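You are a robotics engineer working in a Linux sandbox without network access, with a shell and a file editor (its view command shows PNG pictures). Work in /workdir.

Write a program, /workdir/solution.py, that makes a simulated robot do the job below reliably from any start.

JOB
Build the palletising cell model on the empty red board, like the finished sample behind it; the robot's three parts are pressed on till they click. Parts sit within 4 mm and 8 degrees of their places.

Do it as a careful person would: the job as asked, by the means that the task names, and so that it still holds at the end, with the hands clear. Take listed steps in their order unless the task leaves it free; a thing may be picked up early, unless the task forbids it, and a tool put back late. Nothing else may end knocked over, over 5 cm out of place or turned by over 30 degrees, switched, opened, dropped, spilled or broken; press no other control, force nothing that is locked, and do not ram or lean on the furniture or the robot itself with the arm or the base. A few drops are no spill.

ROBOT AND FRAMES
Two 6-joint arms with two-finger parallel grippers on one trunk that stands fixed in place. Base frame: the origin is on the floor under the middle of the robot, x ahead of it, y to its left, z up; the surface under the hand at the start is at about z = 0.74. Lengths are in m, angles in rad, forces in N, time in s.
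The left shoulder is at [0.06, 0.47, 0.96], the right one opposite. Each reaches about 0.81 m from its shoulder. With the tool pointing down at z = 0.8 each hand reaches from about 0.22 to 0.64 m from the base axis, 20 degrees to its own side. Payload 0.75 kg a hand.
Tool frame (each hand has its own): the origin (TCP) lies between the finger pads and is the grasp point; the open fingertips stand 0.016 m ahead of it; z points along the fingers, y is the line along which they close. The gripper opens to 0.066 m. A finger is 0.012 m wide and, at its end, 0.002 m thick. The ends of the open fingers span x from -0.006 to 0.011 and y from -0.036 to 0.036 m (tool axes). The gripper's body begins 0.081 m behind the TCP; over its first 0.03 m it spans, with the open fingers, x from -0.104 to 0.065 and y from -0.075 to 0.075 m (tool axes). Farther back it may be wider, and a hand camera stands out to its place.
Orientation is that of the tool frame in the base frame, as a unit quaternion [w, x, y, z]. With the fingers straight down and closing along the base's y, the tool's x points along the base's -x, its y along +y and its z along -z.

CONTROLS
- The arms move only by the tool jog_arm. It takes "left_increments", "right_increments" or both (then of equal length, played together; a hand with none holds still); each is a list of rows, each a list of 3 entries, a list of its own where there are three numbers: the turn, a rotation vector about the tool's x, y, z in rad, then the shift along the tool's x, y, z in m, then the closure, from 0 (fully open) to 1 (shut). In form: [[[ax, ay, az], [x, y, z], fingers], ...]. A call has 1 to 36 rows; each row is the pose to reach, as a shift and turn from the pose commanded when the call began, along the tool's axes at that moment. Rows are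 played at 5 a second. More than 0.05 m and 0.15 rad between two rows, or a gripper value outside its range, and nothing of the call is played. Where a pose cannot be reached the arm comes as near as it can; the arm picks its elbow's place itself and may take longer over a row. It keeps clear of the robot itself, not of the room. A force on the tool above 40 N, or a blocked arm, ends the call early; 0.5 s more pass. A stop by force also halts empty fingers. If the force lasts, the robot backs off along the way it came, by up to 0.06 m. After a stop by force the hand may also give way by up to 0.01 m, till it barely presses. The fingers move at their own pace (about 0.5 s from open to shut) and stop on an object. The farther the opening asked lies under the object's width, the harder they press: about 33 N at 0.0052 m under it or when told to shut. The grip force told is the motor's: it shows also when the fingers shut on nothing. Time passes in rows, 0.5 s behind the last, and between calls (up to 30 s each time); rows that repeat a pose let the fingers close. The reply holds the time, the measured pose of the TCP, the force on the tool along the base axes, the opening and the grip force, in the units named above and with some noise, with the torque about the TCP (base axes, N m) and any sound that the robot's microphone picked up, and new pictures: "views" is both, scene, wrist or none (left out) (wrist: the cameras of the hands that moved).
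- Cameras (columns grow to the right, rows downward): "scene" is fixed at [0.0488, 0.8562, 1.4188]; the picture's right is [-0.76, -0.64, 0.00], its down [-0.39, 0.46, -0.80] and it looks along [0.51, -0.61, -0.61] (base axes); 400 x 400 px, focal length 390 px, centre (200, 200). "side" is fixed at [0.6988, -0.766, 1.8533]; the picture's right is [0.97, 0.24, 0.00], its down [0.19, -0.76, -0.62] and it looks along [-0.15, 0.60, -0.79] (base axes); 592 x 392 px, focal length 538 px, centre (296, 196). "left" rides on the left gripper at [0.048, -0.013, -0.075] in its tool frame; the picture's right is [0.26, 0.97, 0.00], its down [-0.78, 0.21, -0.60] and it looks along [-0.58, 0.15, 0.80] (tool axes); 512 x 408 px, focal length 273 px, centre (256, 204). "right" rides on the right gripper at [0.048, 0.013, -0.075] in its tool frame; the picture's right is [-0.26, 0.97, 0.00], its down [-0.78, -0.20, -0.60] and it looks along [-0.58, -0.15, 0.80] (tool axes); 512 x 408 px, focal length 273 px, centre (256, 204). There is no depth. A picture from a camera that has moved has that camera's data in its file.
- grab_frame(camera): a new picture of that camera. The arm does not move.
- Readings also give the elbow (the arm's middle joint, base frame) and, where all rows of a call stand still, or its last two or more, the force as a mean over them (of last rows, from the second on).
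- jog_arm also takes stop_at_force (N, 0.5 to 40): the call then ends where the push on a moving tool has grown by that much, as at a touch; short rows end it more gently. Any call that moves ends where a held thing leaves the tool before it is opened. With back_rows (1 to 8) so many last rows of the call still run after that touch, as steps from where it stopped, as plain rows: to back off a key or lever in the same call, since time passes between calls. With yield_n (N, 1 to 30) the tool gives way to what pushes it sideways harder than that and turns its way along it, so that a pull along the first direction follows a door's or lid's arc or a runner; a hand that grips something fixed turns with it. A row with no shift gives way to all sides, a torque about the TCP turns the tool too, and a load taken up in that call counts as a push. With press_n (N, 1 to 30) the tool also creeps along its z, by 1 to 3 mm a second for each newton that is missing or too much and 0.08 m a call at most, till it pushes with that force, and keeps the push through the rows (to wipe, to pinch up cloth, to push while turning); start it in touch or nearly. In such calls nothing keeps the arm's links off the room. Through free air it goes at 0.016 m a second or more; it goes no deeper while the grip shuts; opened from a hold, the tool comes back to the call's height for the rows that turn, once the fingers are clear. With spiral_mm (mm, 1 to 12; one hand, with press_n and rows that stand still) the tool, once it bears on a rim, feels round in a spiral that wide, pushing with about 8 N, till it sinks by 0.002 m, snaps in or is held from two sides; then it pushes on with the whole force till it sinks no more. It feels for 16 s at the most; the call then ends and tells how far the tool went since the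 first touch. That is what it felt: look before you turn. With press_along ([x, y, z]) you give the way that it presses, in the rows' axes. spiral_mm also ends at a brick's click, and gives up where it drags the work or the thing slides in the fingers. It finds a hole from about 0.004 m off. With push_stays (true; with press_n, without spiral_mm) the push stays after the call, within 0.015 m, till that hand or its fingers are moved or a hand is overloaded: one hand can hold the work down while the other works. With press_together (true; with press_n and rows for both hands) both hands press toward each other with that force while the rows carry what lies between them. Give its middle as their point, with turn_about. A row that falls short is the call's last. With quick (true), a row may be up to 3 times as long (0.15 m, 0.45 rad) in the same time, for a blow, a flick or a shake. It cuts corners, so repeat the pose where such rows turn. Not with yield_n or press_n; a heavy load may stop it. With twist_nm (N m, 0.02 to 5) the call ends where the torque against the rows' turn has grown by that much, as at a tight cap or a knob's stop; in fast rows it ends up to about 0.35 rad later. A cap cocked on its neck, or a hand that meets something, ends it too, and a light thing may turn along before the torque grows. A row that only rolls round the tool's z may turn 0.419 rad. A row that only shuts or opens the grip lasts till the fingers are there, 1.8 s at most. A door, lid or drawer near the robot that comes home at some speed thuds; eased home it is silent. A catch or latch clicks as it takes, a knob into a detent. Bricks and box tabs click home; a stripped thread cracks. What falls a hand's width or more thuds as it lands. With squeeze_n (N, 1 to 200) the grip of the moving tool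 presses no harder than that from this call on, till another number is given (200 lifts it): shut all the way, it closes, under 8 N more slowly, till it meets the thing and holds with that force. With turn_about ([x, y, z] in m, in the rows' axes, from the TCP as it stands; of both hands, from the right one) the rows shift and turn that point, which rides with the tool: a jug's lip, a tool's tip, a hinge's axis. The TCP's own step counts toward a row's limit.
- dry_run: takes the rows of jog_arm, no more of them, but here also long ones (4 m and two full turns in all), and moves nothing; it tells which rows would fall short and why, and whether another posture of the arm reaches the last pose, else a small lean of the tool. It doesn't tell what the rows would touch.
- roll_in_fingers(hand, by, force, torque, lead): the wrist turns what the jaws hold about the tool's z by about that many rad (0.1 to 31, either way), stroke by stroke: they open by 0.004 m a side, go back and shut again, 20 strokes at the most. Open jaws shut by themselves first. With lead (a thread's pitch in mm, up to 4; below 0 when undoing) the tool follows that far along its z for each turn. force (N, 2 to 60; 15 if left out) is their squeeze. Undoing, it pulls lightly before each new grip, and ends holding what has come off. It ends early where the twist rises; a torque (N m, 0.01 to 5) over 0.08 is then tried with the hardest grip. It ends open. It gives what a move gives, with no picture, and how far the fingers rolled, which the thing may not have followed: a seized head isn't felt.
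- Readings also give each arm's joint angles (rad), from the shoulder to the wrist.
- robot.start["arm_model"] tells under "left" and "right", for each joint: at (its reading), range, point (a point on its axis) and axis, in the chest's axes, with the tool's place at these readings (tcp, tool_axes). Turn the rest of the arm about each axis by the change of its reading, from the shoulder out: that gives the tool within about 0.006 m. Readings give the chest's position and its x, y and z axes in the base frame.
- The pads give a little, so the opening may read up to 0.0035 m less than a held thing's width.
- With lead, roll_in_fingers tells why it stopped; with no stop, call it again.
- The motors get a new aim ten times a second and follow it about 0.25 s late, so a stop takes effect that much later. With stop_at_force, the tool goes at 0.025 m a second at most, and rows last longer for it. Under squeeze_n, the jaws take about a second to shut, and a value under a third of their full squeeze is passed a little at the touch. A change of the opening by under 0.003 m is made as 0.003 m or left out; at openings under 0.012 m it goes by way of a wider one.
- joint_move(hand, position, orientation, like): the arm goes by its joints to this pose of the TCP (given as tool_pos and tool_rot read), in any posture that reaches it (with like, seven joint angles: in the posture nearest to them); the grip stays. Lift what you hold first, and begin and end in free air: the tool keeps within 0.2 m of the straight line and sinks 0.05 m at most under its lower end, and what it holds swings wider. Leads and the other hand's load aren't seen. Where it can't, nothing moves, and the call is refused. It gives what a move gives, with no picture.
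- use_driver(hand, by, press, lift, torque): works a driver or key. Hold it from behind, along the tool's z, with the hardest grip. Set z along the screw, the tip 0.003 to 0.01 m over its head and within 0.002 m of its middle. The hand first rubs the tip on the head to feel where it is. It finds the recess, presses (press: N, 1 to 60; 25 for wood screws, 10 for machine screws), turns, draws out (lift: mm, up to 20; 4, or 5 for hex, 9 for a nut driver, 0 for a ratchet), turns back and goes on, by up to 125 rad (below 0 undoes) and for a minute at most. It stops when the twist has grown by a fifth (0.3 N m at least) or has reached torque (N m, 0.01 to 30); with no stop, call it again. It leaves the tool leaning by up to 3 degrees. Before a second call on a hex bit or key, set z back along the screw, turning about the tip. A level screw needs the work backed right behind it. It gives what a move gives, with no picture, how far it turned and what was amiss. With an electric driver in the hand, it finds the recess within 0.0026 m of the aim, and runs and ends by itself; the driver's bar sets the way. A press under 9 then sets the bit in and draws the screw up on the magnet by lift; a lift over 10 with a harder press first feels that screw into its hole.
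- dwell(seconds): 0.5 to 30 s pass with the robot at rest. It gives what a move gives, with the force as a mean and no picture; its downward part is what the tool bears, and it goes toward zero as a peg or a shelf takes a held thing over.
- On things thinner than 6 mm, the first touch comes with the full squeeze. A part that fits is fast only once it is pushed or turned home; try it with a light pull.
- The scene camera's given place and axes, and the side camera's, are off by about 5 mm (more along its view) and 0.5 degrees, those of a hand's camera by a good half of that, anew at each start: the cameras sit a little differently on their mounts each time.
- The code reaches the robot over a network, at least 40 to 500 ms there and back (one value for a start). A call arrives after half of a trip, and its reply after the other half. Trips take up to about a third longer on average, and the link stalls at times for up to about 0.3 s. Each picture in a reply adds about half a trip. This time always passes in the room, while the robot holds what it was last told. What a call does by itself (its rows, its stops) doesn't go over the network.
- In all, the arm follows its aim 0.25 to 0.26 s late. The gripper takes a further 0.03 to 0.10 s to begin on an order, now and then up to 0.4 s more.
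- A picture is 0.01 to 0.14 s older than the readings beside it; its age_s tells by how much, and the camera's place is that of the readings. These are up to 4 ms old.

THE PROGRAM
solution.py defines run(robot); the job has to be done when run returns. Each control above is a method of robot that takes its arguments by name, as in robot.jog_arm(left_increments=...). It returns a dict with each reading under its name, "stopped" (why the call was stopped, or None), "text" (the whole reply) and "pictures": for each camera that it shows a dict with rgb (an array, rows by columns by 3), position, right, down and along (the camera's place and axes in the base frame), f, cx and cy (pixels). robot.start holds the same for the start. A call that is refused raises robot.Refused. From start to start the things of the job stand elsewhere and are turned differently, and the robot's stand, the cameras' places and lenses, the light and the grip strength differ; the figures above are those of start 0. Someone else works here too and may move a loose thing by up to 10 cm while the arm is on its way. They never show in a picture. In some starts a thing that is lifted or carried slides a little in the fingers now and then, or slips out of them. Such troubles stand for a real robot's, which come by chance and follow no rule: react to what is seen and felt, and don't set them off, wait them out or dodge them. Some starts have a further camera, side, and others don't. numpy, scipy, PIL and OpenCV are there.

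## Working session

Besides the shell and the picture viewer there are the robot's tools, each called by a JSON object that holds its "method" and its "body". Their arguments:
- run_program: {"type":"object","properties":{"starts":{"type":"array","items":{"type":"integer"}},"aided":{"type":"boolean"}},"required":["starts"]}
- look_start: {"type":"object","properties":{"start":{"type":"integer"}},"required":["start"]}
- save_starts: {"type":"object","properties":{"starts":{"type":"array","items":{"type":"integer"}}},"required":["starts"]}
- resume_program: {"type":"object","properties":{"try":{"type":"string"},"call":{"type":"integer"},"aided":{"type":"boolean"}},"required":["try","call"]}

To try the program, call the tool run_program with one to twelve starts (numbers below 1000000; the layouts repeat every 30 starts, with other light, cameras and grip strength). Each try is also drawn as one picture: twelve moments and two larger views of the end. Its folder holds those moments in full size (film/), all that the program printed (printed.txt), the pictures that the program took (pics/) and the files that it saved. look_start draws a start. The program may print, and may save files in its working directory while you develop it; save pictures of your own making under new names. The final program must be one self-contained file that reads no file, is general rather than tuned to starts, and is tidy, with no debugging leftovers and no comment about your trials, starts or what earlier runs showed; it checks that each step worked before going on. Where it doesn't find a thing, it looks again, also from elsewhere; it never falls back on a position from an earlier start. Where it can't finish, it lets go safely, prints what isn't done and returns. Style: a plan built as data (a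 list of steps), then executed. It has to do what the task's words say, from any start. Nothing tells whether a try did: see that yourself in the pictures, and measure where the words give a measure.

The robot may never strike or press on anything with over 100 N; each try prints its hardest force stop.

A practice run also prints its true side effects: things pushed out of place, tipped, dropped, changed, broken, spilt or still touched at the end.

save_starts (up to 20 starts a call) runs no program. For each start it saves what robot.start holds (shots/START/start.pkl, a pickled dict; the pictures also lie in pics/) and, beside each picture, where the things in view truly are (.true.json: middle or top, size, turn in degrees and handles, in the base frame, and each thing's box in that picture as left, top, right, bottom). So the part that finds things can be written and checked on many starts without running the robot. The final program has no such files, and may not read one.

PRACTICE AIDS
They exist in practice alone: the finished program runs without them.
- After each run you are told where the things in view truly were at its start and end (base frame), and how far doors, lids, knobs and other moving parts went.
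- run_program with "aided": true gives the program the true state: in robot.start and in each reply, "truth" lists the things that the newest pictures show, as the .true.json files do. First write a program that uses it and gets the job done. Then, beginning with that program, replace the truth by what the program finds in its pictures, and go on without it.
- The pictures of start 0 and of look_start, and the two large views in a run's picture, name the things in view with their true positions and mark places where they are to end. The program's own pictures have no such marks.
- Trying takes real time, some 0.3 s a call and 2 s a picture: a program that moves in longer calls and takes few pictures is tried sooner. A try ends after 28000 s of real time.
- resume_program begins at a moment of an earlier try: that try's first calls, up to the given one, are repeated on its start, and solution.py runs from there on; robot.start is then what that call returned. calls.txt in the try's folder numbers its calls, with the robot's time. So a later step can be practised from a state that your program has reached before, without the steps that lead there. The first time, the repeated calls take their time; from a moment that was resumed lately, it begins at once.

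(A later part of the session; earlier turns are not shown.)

View /workdir/view/a.png

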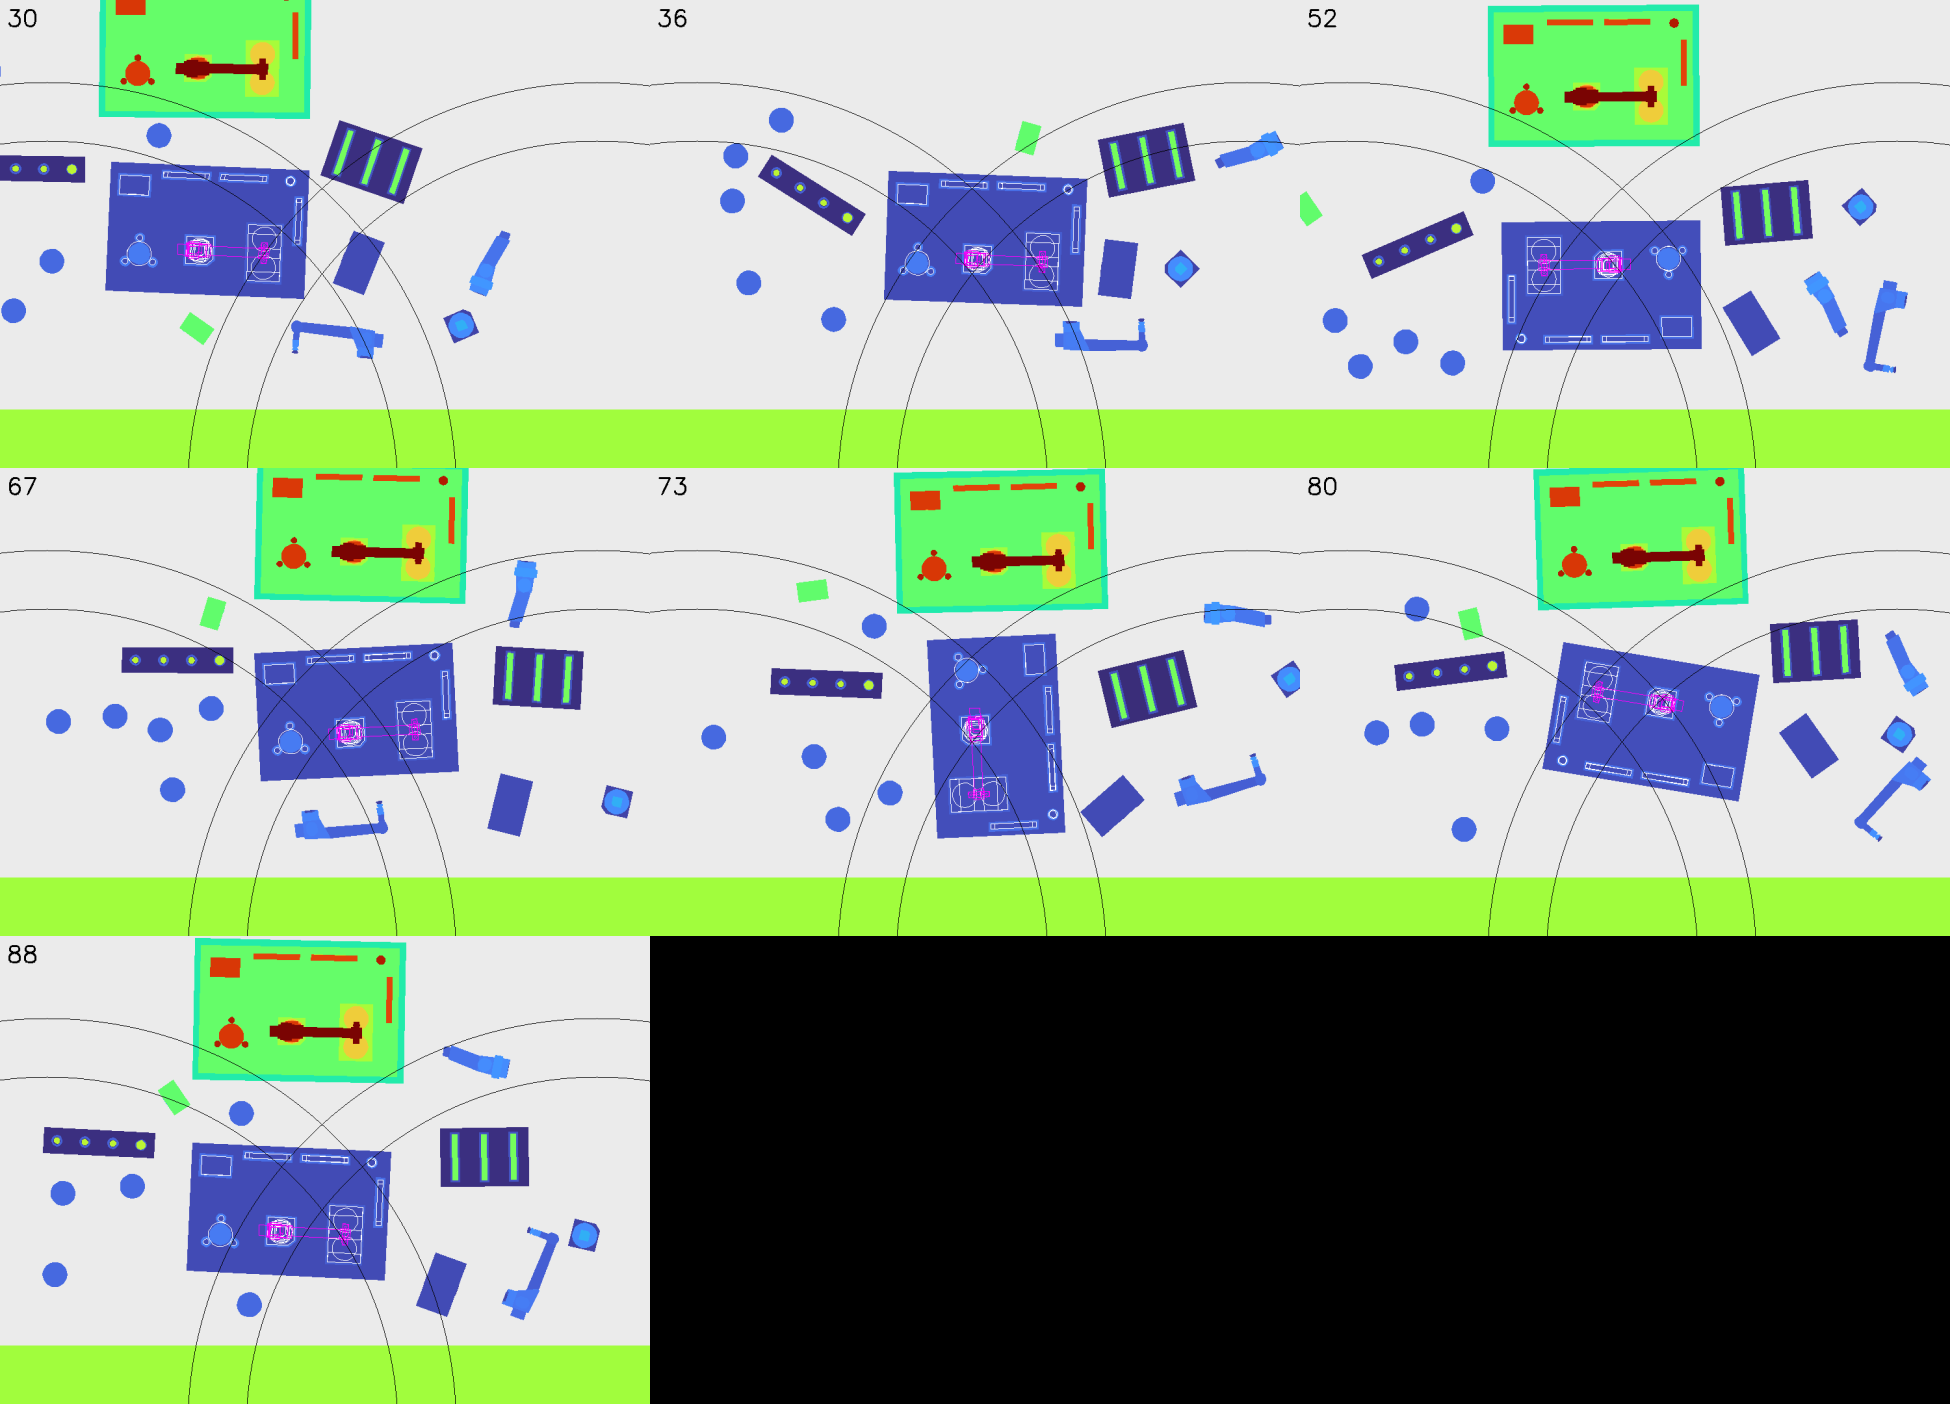

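```bash
cd /workdir; wc -l src/*.py; cat src/a_geom.py src/e_kinematics.py src/f_belief.py src/g_arm.py
```

```text
   239 src/a_geom.py
   177 src/b_vision.py
   126 src/c_search.py
    90 src/d_models.py
   119 src/e_kinematics.py
   162 src/f_belief.py
   173 src/g_arm.py
   134 src/h_kinds.py
   142 src/i_room.py
   164 src/j_routes.py
   270 src/k_world.py
   139 src/l_mover.py
   133 src/m_scout.py
   250 src/n_hands.py
   193 src/o_builder.py
    11 src/p_run.py
  2522 total
import contextlib
import copy
import functools
import itertools
import math
from collections import Counter, namedtuple

import cv2
import numpy as np
from scipy.linalg import block_diag
from scipy.spatial import ConvexHull
from scipy.spatial.transform import Rotation

MM = 0.001
DEG = math.pi / 180
X, Y, Z = np.eye(3)


class Trouble(Exception):
    """A move or a check did not work out; the step is taken up again from a new look."""


class Stuck(Exception):
    """There is no way to go on."""


# ---------------------------------------------------------------- poses

def rot(vector):
    return cv2.Rodrigues(np.asarray(vector, float))[0]


def rot_y(a):
    c, s = math.cos(a), math.sin(a)
    return np.array([[c, 0, s], [0, 1, 0], [-s, 0, c]])


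def rot_z(a):
    c, s = math.cos(a), math.sin(a)
    return np.array([[c, -s, 0], [s, c, 0], [0, 0, 1]])


def rotvec(R):
    return Rotation.from_matrix(R).as_rotvec()


def pose(R=np.eye(3), p=(0, 0, 0)):
    T = np.eye(4)
    T[:3, :3], T[:3, 3] = R, p
    return T


def inv(T):
    return pose(T[:3, :3].T, -T[:3, :3].T @ T[:3, 3])


def apply(T, points):
    return points @ T[:3, :3].T + T[:3, 3]


def shifted(T, offset):
    return pose(T[:3, :3], T[:3, 3] + offset)


def nudged(T, twist):
    """T turned about its own origin by twist[:3] and shifted by twist[3:], in base axes."""
    return pose(rot(twist[:3]) @ T[:3, :3], T[:3, 3] + twist[3:])


def twist_between(A, B):
    return np.r_[rotvec(B[:3, :3] @ A[:3, :3].T), B[:3, 3] - A[:3, 3]]


def blend(A, B, t):
    return nudged(A, t * twist_between(A, B))


def unit(v):
    return v / (np.linalg.norm(v, axis=-1, keepdims=True) + 1e-12)


def norm(v):
    return float(np.linalg.norm(v))


def skew(v):
    return np.array([[0, -v[2], v[1]], [v[2], 0, -v[0]], [-v[1], v[0], 0]])


def turn_onto(a, b):
    """The smallest rotation that takes the direction a to b."""
    axis = np.cross(a, b)
    if norm(axis) < 1e-9:
        return np.eye(3) if a @ b > 0 else rot(math.pi * unit(np.cross(a, [0.6, 0.48, 0.64])))
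    return rot(unit(axis) * math.atan2(norm(axis), a @ b))


def wrap(a):
    return (a + math.pi) % (2 * math.pi) - math.pi


# ---------------------------------------------------------------- shapes

# Brightness, redness and yellowness of each paint, counted from the table's: lit, shaded, and how much it varies.
PAINTS = {
    "unknown": ((0, 0, 0), (0, 0, 0), 0), "finger": ((0, 0, 0), (0, 0, 0), 0),
    "table": ((0.05, 0, 0), (-0.7, 0, -0.03), 1), "red": ((-0.08, 0.65, -0.33), (-0.8, 0.58, -0.33), 2),
    "slate": ((-0.25, -0.21, -0.36), (-0.85, -0.19, -0.35), 1.2), "black": ((-0.7, -0.2, -0.34), (-1.6, -0.13, -0.29), 1.4),
    "cream": ((0.5, -0.16, -0.17), (-0.3, -0.11, -0.15), 1), "grey": ((0.48, -0.19, -0.24), (-0.35, -0.14, -0.19), 1),
    "cheese": ((0.34, -0.01, 0.06), (-0.35, 0.12, 0.3), 1.2), "yellow": ((0.1, -0.01, 0.72), (-0.85, 0.03, 0.85), 2.5),
    "white": ((0.55, -0.18, -0.3), (-0.2, -0.16, -0.27), 1), "green": ((0, -0.75, 0.35), (-0.5, -0.7, 0.3), 3),
    "amber": ((0.1, 0.17, 0.7), (-0.4, 0.25, 0.8), 2), "steel": ((0.4, -0.2, -0.33), (-0.5, -0.19, -0.33), 1.2),
}
PAINT = {name: i for i, name in enumerate(PAINTS)}


def ring(r, n=24):
    a = np.arange(n) * 2 * math.pi / n
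    return r * np.c_[np.cos(a), np.sin(a)]


def oblong(x, y, key=0.0):
    """A rectangle's corners, anticlockwise; key cuts the corner at +x, -y."""
    x, y = x / 2, y / 2
    cut = [(x - key, -y), (x, key - y)] if key else [(x, -y)]
    return np.array([(x, y), (-x, y), (-x, -y)] + cut)


def grown(outline, by):
    along = unit(np.roll(outline, -1, 0) - outline)
    out = np.c_[along[:, 1], -along[:, 0]]
    before = np.roll(out, 1, 0)
    return outline + by * (out + before) / (1 + (out * before).sum(1, keepdims=True))


def loft(*levels):
    return np.vstack([np.c_[outline, np.full(len(outline), z)] for outline, z in levels])


def prism(outline, z0, z1):
    return loft((outline, z0), (outline, z1))


def across(outline, half):
    """A prism along y whose outline is given in x and z."""
    return prism(np.asarray(outline, float), -half, half)[:, [0, 2, 1]]


def box(x0, x1, y0, y1, z0, z1):
    return np.array(list(itertools.product((x0, x1), (y0, y1), (z0, z1))), float)


def walls(inner, thick, z0, z1, lead, drop):
    """The wall round a hole, as convex pieces; its mouth at z1 has a lead-in."""
    outer = grown(inner, thick)
    levels = [(inner, z0), (outer, z0), (outer, z1), (grown(inner, lead), z1),
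              (inner, z1 - math.copysign(drop, z1 - z0))]
    return [loft(*[(o[[i - 1, i]], z) for o, z in levels]) for i in range(len(inner))]


def painted(paint, pieces, at=(0, 0)):
    return [(paint, p + [at[0], at[1], 0]) for p in pieces]


class Shape:
    """A union of convex pieces, each given as a paint and corners in mm."""

    def __init__(self, pieces):
        self.paint = np.array([PAINT[paint] for paint, _ in pieces])
        self.pieces = [corners * MM for _, corners in pieces]
        self.corners = np.vstack(self.pieces)
        stops = np.cumsum([len(corners) for corners in self.pieces])
        self.slices = [slice(stop - len(corners), stop) for stop, corners in zip(stops, self.pieces)]
        planes, edges, first = [], [], 0
        for k, corners in enumerate(self.pieces):
            hull = ConvexHull(corners)
            faces = hull.equations
            alike = np.abs(faces[:, None] - faces[None]).max(2) < 1e-6
            planes.append(faces[np.unique(alike.argmax(1))])
            for f, others in enumerate(hull.neighbors):
                for corner, g in enumerate(others):
                    if g > f and not alike[f, g]:
                        ends = np.delete(hull.simplices[f], corner) + first
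                        edges.append([*ends, k, *faces[f, :3], *faces[g, :3]])
            first += len(corners)
        self.planes = planes
        edges = np.array(edges)
        self.ends, self.edge_piece = edges[:, :2].astype(int), edges[:, 2].astype(int)
        self.sides = edges[:, 3:].reshape(-1, 2, 3)
        self.sharp = (self.sides[:, 0] * self.sides[:, 1]).sum(1) < math.cos(35 * DEG)
        self.low = np.array([c.min(0) for c in self.pieces])
        self.high = np.array([c.max(0) for c in self.pieces])
        self.middle = (self.corners.min(0) + self.corners.max(0)) / 2
        self.radius = np.linalg.norm(self.corners - self.middle, axis=1).max()

    def skin(self, spacing):
        """Points all over the surface, about that far apart."""
        points = []
        for corners in self.pieces:
            for a, b, c in corners[ConvexHull(corners).simplices]:
                n = math.ceil(2 * max(norm(b - a), norm(c - a), norm(c - b)) / spacing)
                i, j = np.tril_indices(n + 1)
                points.append(a + np.outer(i - j, b - a) / n + np.outer(j, c - a) / n)
        points = np.vstack(points)
        cells = np.round(points / spacing).astype(int)
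        outer_first = np.argsort(-np.linalg.norm(points - self.middle, axis=1))
        return points[outer_first[np.unique(cells[outer_first], axis=0, return_index=True)[1]]]

    def cast(self, origin, rays):
        """Where rays from origin first meet the shape: depth, paint and surface normal."""
        depth, paint, normal = np.full(len(rays), np.inf), np.zeros(len(rays), int), np.zeros_like(rays)
        to = (self.low + self.high) / 2 - origin
        reach = (to ** 2).sum(1) - ((self.high - self.low) ** 2).sum(1) / 4
        towards = unit(rays) @ to.T
        near = (reach < 0) | (towards > np.sqrt(np.maximum(reach, 0)))
        for k in np.flatnonzero(near.any(0)):
            i, planes = np.flatnonzero(near[:, k]), self.planes[k]
            rate = rays[i] @ planes[:, :3].T + 1e-15
            t = -(planes[:, :3] @ origin + planes[:, 3]) / rate
            entering = np.where(rate < 0, t, -np.inf)
            enter = entering.max(1)
            hit = (enter > 0) & (enter < np.where(rate > 0, t, np.inf).min(1)) & (enter < depth[i])
            i = i[hit]
            depth[i], paint[i], normal[i] = enter[hit], self.paint[k], planes[entering[hit].argmax(1), :3]
        return depth, paint, normal

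    def distance(self, points, limit):
        """A lower bound of each point's distance from the shape (negative inside), up to limit."""
        out = np.full(len(points), limit)
        close = np.flatnonzero(((points - self.middle) ** 2).sum(1) < (self.radius + limit) ** 2)
        points = points[close]
        for planes, low, high in zip(self.planes, self.low, self.high):
            apart = np.maximum(low - points, points - high).max(1)
            near = apart < limit
            if near.any():
                i = close[near]
                d = (points[near] @ planes[:, :3].T + planes[:, 3]).max(1)
                out[i] = np.minimum(out[i], np.maximum(d, apart[near]))
        return out


# ---------------------------------------------------------------- the arms' geometry

SIDES = {"left": -1.0, "right": 1.0}
UPPER_LINK, FORE_LINK, HAND_LINK, ELBOW_OFFSET = 0.3059, 0.300, 0.200, 0.1965
JOINT_LOW = np.array([-3.054, -1.815, 0.035, -3.054, -1.832, -3.054])
JOINT_HIGH = np.array([3.054, 1.221, 3.106, 3.054, 2.199, 3.054])
FULL_OPENING = 0.066
Links = namedtuple("Links", "tool origins axes")


def shoulder(side):
    return np.array([0.06, -0.47 * side, 0.96])


def links(side, q):
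    """The tool's pose and each joint's place and axis, for the joint angles q."""
    waist = rot_z(side * q[0])
    fore = waist @ rot_y(q[1] + q[2])
    rolled = fore @ rot_z(side * q[3])
    R = rolled @ rot_y(q[4]) @ rot_z(side * q[5])
    top = shoulder(side)
    elbow = top + UPPER_LINK * waist @ rot_y(q[1] + ELBOW_OFFSET)[:, 2]
    wrist = elbow + FORE_LINK * fore[:, 2]
    return Links(pose(R, wrist + HAND_LINK * R[:, 2]), np.array([top, top, elbow, wrist, wrist, wrist]),
                 np.array([side * Z, waist[:, 1], waist[:, 1], side * fore[:, 2], rolled[:, 1], side * R[:, 2]]))


def jacobian(chain):
    return np.vstack([chain.axes.T, np.cross(chain.axes, chain.tool[:3, 3] - chain.origins).T])


def weight_torques(chain):
    """The torque that the arm's own weight puts on each joint."""
    elbow, wrist = chain.origins[2:4]
    hand = wrist + 0.1 * chain.tool[:3, 2]
    torques = np.zeros(6)
    for place, mass, joints in ((elbow, 0.6, 2), (wrist, 0.6, 3), (hand, 0.8, 6), (hand - 0.05 * chain.tool[:3, 0], 0.25, 6)):
        arm = place - chain.origins[:joints]
        torques[:joints] += 9.8 * mass * (arm[:, 0] * chain.axes[:joints, 1] - arm[:, 1] * chain.axes[:joints, 0])
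    return torques


def solve_joints(side, T):
    """Joint angles for tool poses (any leading axes), for both wrist postures; nan where out of reach."""
    R = T[..., :3, :3]
    w = T[..., :3, 3] - HAND_LINK * R[..., 2] - shoulder(side)
    c = ((w ** 2).sum(-1) - UPPER_LINK ** 2 - FORE_LINK ** 2) / (2 * UPPER_LINK * FORE_LINK)
    bend = np.arccos(np.where(np.abs(c) < 1, c, np.nan))
    turn = np.arctan2(w[..., 1], w[..., 0])
    lean = np.arctan2(np.hypot(w[..., 0], w[..., 1]), w[..., 2]) - np.arctan2(FORE_LINK * np.sin(bend), UPPER_LINK + FORE_LINK * c)
    ct, st, cp, sp = (v[..., None] for v in (np.cos(turn), np.sin(turn), np.cos(lean + bend), np.sin(lean + bend)))
    out, sideways = ct * R[..., 0, :] + st * R[..., 1, :], ct * R[..., 1, :] - st * R[..., 0, :]
    first, last = cp * out - sp * R[..., 2, :], sp * out + cp * R[..., 2, :]
    return np.stack([np.stack([
        side * turn, lean - ELBOW_OFFSET, bend + ELBOW_OFFSET,
        side * np.arctan2(flip * sideways[..., 2], flip * first[..., 2]), flip * np.arccos(np.clip(last[..., 2], -1, 1)),
        side * np.arctan2(flip * last[..., 1], -flip * last[..., 0])], -1) for flip in (1, -1)], -2)


def nearest_joints(side, T, near):
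    q = solve_joints(side, T)
    q = near + wrap(q - near)
    return q[np.argmin(np.abs(q - near).sum(1))]


def joint_room(q):
    """How far the joints are from their limits; the elbow has to stay a little bent."""
    return np.nan_to_num(np.minimum(np.minimum(q - JOINT_LOW, JOINT_HIGH - q).min(-1), q[..., 2] - ELBOW_OFFSET - 0.12), nan=-1)


def nominal_mount(side):
    yaw, pitch = 14.85 * DEG, 36.62 * DEG
    right = np.array([-side * math.sin(yaw), math.cos(yaw), 0])
    along = np.array([-math.sin(pitch) * math.cos(yaw), -side * math.sin(pitch) * math.sin(yaw), math.cos(pitch)])
    return pose(np.array([right, np.cross(along, right), along]).T, [0.0482, side * 0.0128, -0.0744])


@functools.lru_cache(maxsize=None)
def fingers(millimetres):
    return Shape(finger_pieces(millimetres * MM))


def find_mount(side, pictures):
    """Where a hand's camera sits, from the outline of the open fingers in its pictures."""
    shape, here, nominal = fingers(66), np.eye(4), nominal_mount(side)
    picture = copy.copy(pictures[0])
    picture.camera = nominal

    def blades(step):
        line = outline(picture, shape, here, [], step)
        keep = (line.weight > 0.7) & (shape.edge_piece[line.where[0]] % 2 == 0)
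        pixels = picture.project(line.points[keep])[0]
        inward = picture.cast(pixels + line.normals[keep], [(shape, here)])[3] == 0
        return line.points[keep], pixels, line.normals[keep] * np.where(inward, -1, 1)[:, None]

    points, _, normals = blades(8.0)
    shifts = np.array(list(itertools.product(np.arange(-8, 8.1, 0.8), repeat=3))) * MM
    pixels = picture.project(points[None] - shifts[:, None])[0]
    score = -0.003 * len(pictures) * ((shifts / (3 * MM)) ** 2).sum(1)
    for shot in pictures:
        grey = cv2.GaussianBlur(np.log(shot.rgb.max(2) + np.float32(10)), (0, 0), 1.5)
        score += np.tanh(2 * (shot.sample(pixels + 2 * normals, grey) - shot.sample(pixels - 2 * normals, grey))).mean(1)
    offset = np.r_[0, 0, 0, shifts[score.argmax()]]
    stiffness = np.linalg.inv(spread(0.25 * DEG, 3 * MM))
    for r in (5, 4, 3, 2, 2, 1.5, 1.5):
        picture.camera = nudged(nominal, offset)
        points, pixels, normals = blades(4.0)
        pull = edge_slopes(picture, here, points, normals)[:, 3:]
        J = -np.c_[np.cross(points - picture.camera[:3, 3], pull), pull]
        H, g = stiffness.copy(), -stiffness @ offset
        for shot in pictures:
            steps = edge_peaks(shot, pixels, normals, np.tile(-PAINT_TONES[PAINT["black"]], (len(pixels), 1)), int(r) + 2)
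            miss, sure = soft_choice(*steps, np.zeros(len(pixels)), r / 2)
            w = 1.2 * sure / r ** 2 / len(pictures)
            H, g = H + J.T @ (w[:, None] * J), g + J.T @ (w * miss)
        offset = offset + np.linalg.solve(H, g)
    return nudged(nominal, offset)
< truncated lines 377-379 >
...----------------------------- what is believed, and how surely

def both(R):
    return np.kron(np.eye(2), R)


def lever(offset):
    """Takes a twist about one point to the same twist about a point at that offset."""
    return np.block([[np.eye(3), np.zeros((3, 3))], [-skew(offset), np.eye(3)]])


class Belief:
    """One Kalman filter over the errors of both arms, the cameras and all things."""

    def __init__(self):
        self.members, self.sizes, self.cov = [], [], np.zeros((0, 0))

    def slot(self, member):
        k = self.members.index(member)
        return sum(self.sizes[:k]) + np.arange(self.sizes[k])

    def add(self, member, cov):
        self.members.append(member)
        self.sizes.append(len(cov))
        self.cov = block_diag(self.cov, cov)

    def remove(self, member):
        rows, k = self.slot(member), self.members.index(member)
        self.cov = np.delete(np.delete(self.cov, rows, 0), rows, 1)
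        del self.members[k], self.sizes[k]

    def columns(self, member, block):
        A = np.zeros((len(block), len(self.cov)))
        A[:, self.slot(member)] = block
        return A

    def doubt(self, A):
        return A @ self.cov @ A.T

    def learn(self, A, info, pull):
        """Takes in a measurement of A @ errors, given as information matrix and vector."""
        gain = self.cov @ A.T
        temper = np.linalg.inv(np.eye(len(A)) + info @ A @ gain)
        self.cov -= gain @ temper @ info @ gain.T
        self.cov = (self.cov + self.cov.T) / 2
        for member, change in zip(self.members, np.split(gain @ temper @ pull, np.cumsum(self.sizes))):
            member.correct(change)


class Frame:
    """A pose in the belief. It rides with its parent (a hand or another frame), if it has one."""

    def __init__(self, belief, T, cov, parent=None):
        self.belief, self.parent = belief, parent
        self.local = inv(parent.pose) @ T if parent else T
        belief.add(self, both(T[:3, :3]).T @ cov @ both(T[:3, :3]))

    @property
    def pose(self):
        return self.parent.pose @ self.local if self.parent else self.local

    def correct(self, change):
        self.local = self.local @ pose(rot(change[:3]), change[3:])

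    def slopes(self):
        T = self.pose
        return self.belief.columns(self, both(T[:3, :3])) + slopes_at(self.parent, T[:3, 3])

    def attach(self, parent):
        """From now on it rides with that parent."""
        T, rows, cov = self.pose, self.belief.slot(self), self.belief.cov
        A = both(T[:3, :3]).T @ (self.slopes() - slopes_at(parent, T[:3, 3]))
        cov[rows] = A @ cov
        cov[:, rows] = cov @ A.T
        self.parent, self.local = parent, inv(parent.pose) @ T if parent else T

    def loosen(self, cov):
        """It may have moved by that much."""
        rows, R = self.belief.slot(self), both(self.pose[:3, :3])
        self.belief.cov[np.ix_(rows, rows)] += R.T @ cov @ R

    def turn(self, T):
        """It is the same pose, but counted in axes that are turned by T."""
        rows, cov, A = self.belief.slot(self), self.belief.cov, both(T[:3, :3]).T
        cov[rows] = A @ cov[rows]
        cov[:, rows] = cov[:, rows] @ A.T
        self.local = self.local @ T

    def put(self, T, cov, parent=None):
        """Forgets where it was."""
        self.belief.remove(self)
        Frame.__init__(self, self.belief, T, cov, parent)


def slopes_at(frame, point):
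    """How a point that rides with the frame twists for each error in the belief."""
    return lever(point - frame.pose[:3, 3]) @ frame.slopes() if frame else 0.0


class Calibration:
    """How the hand truly lies, given the joint readings.

    Its state: joint offsets, flex under the arm's weight, a twist of the whole arm,
    a twist of the hand, and a remainder that holds only near the last posture.
    """
    SPREAD = np.r_[[0.022] * 6, 0, 0.002, 0.004, 0.015, 0.01, 0.02, [0.035] * 3, [0.01] * 3,
                   [0.008] * 3, [0.002] * 3, [0.004] * 3, [0.001] * 3]
    REMAINDER = slice(24, 30)

    def __init__(self, belief, side):
        self.belief, self.side, self.pivot = belief, side, np.array([0.4, -0.2 * side, 0.9])
        self.state = np.zeros(30)
        belief.add(self, np.diag(self.SPREAD ** 2))

    def correct(self, change):
        self.state += change

    def frames(self):
        s = self.state
        return nudged(pose(p=self.pivot), s[12:18]) @ pose(p=-self.pivot), pose(rot(s[18:21]), s[21:24])

    def tool(self, q):
        s, (whole, hand) = self.state, self.frames()
        bent = q + s[:6] + s[6:12] * weight_torques(links(self.side, q))
        return nudged(whole @ links(self.side, bent).tool @ hand, s[self.REMAINDER])

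    def slopes(self, q):
        chain = links(self.side, q)
        J, R, whole = jacobian(chain), chain.tool[:3, :3], lever(chain.tool[:3, 3] - self.pivot)
        return self.belief.columns(self, np.hstack([J, J * weight_torques(chain), whole, both(R), np.eye(6)]))

    def postures(self, T):
        """Roughly the joint readings that put the tool at the poses T."""
        whole, hand = self.frames()
        typical = self.state[:6] + self.state[6:12] * [0, 9, 5, 0, 0.2, 0]
        return solve_joints(self.side, inv(whole) @ T @ inv(hand)) - typical

    def joints(self, T, q):
        """From the readings q to those that put the tool at T close by; at a joint's limit the tool leans instead."""
        weight = np.r_[[0.1] * 3, [1] * 3]
        low, high = JOINT_LOW + 0.025, JOINT_HIGH - 0.025
        low[2] = ELBOW_OFFSET - self.state[2] + 0.1
        for _ in range(4):
            J, miss = jacobian(links(self.side, q)) * weight[:, None], twist_between(self.tool(q), T) * weight
            step, free = np.zeros(6), np.ones(6, bool)
            for _ in range(2):
                step[free] = np.linalg.solve(J.T[free] @ J[:, free] + 1e-5 * np.eye(free.sum()),
                                             J.T[free] @ (miss - J[:, ~free] @ step[~free]))
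                free &= (q + step > low) & (q + step < high)
                step = np.clip(q + step, low, high) - q
            q = q + step * min(1.0, 0.3 / (np.abs(step).max() + 1e-9))
        return q

    def moved_by(self, distance):
        keep = math.exp(-distance / 0.6)
        rows, cov = self.belief.slot(self)[self.REMAINDER], self.belief.cov
        self.state[self.REMAINDER] *= keep
        cov[rows] *= keep
        cov[:, rows] *= keep
        cov[rows, rows] += (1.03 - keep ** 2) * self.SPREAD[self.REMAINDER] ** 2


# ---------------------------------------------------------------- moving an arm

SAG = np.array([0, -2.7, -1.0, -10, -5.5, -15]) * 1e-3
PLAY = np.array([2.8, 5.5, 0.5, 2.5, 3.0, 3.5]) * 1e-3
PLAY_UNDER_LOAD = np.array([0, 1.5, 1.1, 0, 0, 0]) * 1e-3
AIM_NOISE = np.array([1.3, 2.0, 3.5, 2.0, 3.0, 2.0]) * 1e-3
STIFFNESS = np.array([150, 230, 260, 45, 130, 10])
EMPTY = 0.0025
PAD = np.array([0.003, 0.0, 0.008])
WORTH_MOVING = np.array([0.5, 0.8, 1.2, 1.5, 1.5, 2.5]) * 1e-3


def joint_line(start, goal, step):
    return np.linspace(start, goal, int(np.abs(goal - start) @ [1, 1, 0.8, 0.4, 0.4, 0.3] / step) + 2)[1:]


class Arm:
    """One arm. Poses are where the tool truly is; joint play and sag are allowed for."""

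    def __init__(self, robot, name, belief):
        self.robot, self.name, self.side = robot, name, SIDES[name]
        self.calibration = Calibration(belief, self.side)
        self.q, self.clicked, self.mishaps = None, False, []
        self.lag_state, self.lag_cov = np.zeros((6, 2)), np.tile(np.eye(2) * 0.003 ** 2, (6, 1, 1))
        self.read(robot.start)
        self.closure = 1 - min(self.width / FULL_OPENING, 1.0)
        self.aim = self.q + self.lag(self.q, 0)

    def read(self, reply):
        seven = reply[self.name + "_joint angles"]
        w, x, y, z = reply[self.name + "_tool_rot"]
        self.width, self.force = reply[self.name + "_width"], np.array(reply[self.name + "_contact_force"])
        self.set_reading(pose(Rotation.from_quat([x, y, z, w]).as_matrix(), reply[self.name + "_tool_pos"]),
                         np.delete(seven, 2), 0.9e-3, 0.6e-3)

    def set_reading(self, T, q, turn_noise, joint_noise):
        weight = np.r_[[1 / turn_noise] * 3, [1 / 0.12e-3] * 3]
        chain = links(self.side, q)
        J = jacobian(chain) * weight[:, None]
        q = q + np.linalg.solve(J.T @ J + np.eye(6) / joint_noise ** 2, J.T @ (weight * twist_between(chain.tool, T)))
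        travelled = 0.0 if self.q is None else np.abs(q - self.q) @ [1, 1, 1, 0.5, 0.5, 0.3]
        if travelled > 0.005:
            self.calibration.moved_by(travelled)
            self.lag_cov += np.eye(2) * 0.002 ** 2 * min(1, travelled / 0.3)
        self.q = q

    @property
    def pose(self):
        return self.calibration.tool(self.q)

    @property
    def span(self):
        """The width of what the fingers hold, as the pads give a little."""
        return self.width + 0.0012

    def slopes(self):
        return self.calibration.slopes(self.q)

    def lag(self, q, heading):
        """How far the command has to lead each joint that moves the given way (0: rests mid-play)."""
        torque = weight_torques(links(self.side, q))
        play = PLAY + PLAY_UNDER_LOAD * np.abs(torque) + self.lag_state[:, 1]
        return SAG * torque + self.lag_state[:, 0] + heading * np.maximum(play, 0.001)

    def learn_lag(self, lead, heading):
        surprise = lead - self.lag(self.q, heading)
        for j in np.flatnonzero(heading):
            h = np.array([1, heading[j]])
            gain = self.lag_cov[j] @ h / (h @ self.lag_cov[j] @ h + AIM_NOISE[j] ** 2)
            self.lag_state[j] += gain * np.clip(surprise[j], -0.01, 0.01)
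            self.lag_cov[j] += np.eye(2) * 0.0003 ** 2 - np.outer(gain, h @ self.lag_cov[j])

    def swing(self, goal):
        """Goes straight by the joints to those readings."""
        heading = np.where(np.abs(goal - self.q) > 0.05, np.sign(goal - self.q), 0)
        aim = np.clip(goal + self.lag(goal, heading), JOINT_LOW + 0.005, JOINT_HIGH - 0.005)
        if min(self.q[4] * np.sign(aim[4]), abs(aim[4])) < 0.12:
            self.pass_straight_wrist(aim)
        self.play([aim] * 3)

    def pass_straight_wrist(self, aim):
        """Rows cannot tell which way the wrist is to bend, so this goes by joint moves as far as they are taken."""
        for q in joint_line(self.aim, aim, 0.8):
            T = links(self.side, q).tool
            x, y, z, w = Rotation.from_matrix(T[:3, :3]).as_quat().tolist()
            try:
                reply = self.robot.joint_move(hand=self.name, position=T[:3, 3].tolist(), orientation=[w, x, y, z],
                                              like=np.insert(q, 2, 0).tolist())
            except self.robot.Refused:
                self.play([q])
            else:
                self.finish_move(reply, q, True)

    def finish_move(self, reply, aim, free):
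        self.read(reply)
        self.aim = self.q if "now the measured one" in reply["text"] else aim
        self.clicked |= "snap" in reply["text"]
        if self.closure == 1 and self.width < EMPTY:
            raise Trouble("there is nothing between the fingers")
        if free and reply["stopped"]:
            raise Trouble(reply["stopped"])

    def play(self, aims, free=True):
        """Plays commanded joint angles as rows, with more rows where they lie far apart; in a free move a stop is trouble."""
        rows = []
        for a, b in zip([self.aim, *aims], aims):
            span = np.abs(b - a) @ np.linalg.norm(jacobian(links(self.side, (a + b) / 2)).reshape(2, 3, 6), axis=1).T
            rows += list(np.linspace(a, b, int(max(span / [0.14, 0.045])) + 2)[1:])
        for first in range(0, len(rows), 36):
            back, part = inv(links(self.side, self.aim).tool), rows[first:first + 36]
            steps = [back @ links(self.side, aim).tool for aim in part]
            try:
                reply = self.robot.jog_arm(**{self.name + "_increments": [
                    [rotvec(T[:3, :3]).tolist(), T[:3, 3].tolist(), self.closure] for T in steps]})
            except self.robot.Refused as refusal:
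                raise Trouble(f"the robot refused a move: {refusal}") from None
            self.finish_move(reply, part[-1], free)
            if reply["stopped"]:
                break
        return reply

    def glide(self, target, step=0.012, free=True):
        """Moves the tool straight to the target, and then rests each joint in the middle of its play."""
        start, q, aims = self.pose, self.q, []
        span = twist_between(start, target)
        count = int(min(30, 1 + max(norm(span[3:]) / step, norm(span[:3]) / 0.07)))
        shares = np.r_[np.arange(1, count) / count, 1 - 0.2 / count, 1]
        heading, anchor = np.zeros(6), self.q
        for share in shares:
            q = self.calibration.joints(blend(start, target, share), q)
            going = np.abs(q - anchor) > WORTH_MOVING
            heading, anchor = np.where(going, np.sign(q - anchor), heading), np.where(going, q, anchor)
            aims.append(q + self.lag(q, heading))
        self.play(aims + [aims[-1]] * 2 + [q + self.lag(q, 0)], free)
        if free:
            self.learn_lag(aims[-1] - self.q, heading)

    def settle(self, target, tolerance, focus=PAD, step=0.012):
        """Glides to the target and corrects till the readings agree, above all at the focus (tool frame)."""
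        for _ in range(5):
            miss, turn = apply(target, focus) - apply(self.pose, focus), twist_between(self.pose, target)[:3]
            if norm(np.r_[miss * [1, 1, 0.6], 0.03 * turn]) < tolerance:
                break
            self.glide(target, step)

    def come(self, target, tolerance, focus=PAD):
        """Gets straight above the target, and then comes down to it."""
        offset = apply(self.pose, focus) - apply(target, focus)
        if norm(offset[:2]) > 0.002 and offset[2] > 0.008:
            self.glide(shifted(target, offset[2] * Z))
        self.settle(target, tolerance, focus)

    def push(self, q, point, force):
        """Aims so far beyond the readings q that the hand, if it is held there, bears on the point with that force."""
        wrench = np.r_[np.cross(point - self.pose[:3, 3], force), force]
        aim = q + self.lag(q, 0) + jacobian(links(self.side, q)).T @ wrench / STIFFNESS
        return self.play([*np.linspace(self.aim, aim, 4)[1:], aim], False)

    def rest(self):
        self.finish_move(self.robot.dwell(seconds=0.5), self.aim, False)

    def grip(self, opening):
        closure = 1 - min(float(opening) / FULL_OPENING, 1.0)
        if closure != self.closure:
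            self.closure = closure
            self.play([self.aim] * 3, False)

    def look(self):
        picture = Picture(self.robot.grab_frame(camera=self.name)["pictures"][self.name])
        self.set_reading(picture.camera @ inv(nominal_mount(self.side)), self.q, 0.3e-3, 0.01)
        return picture
```

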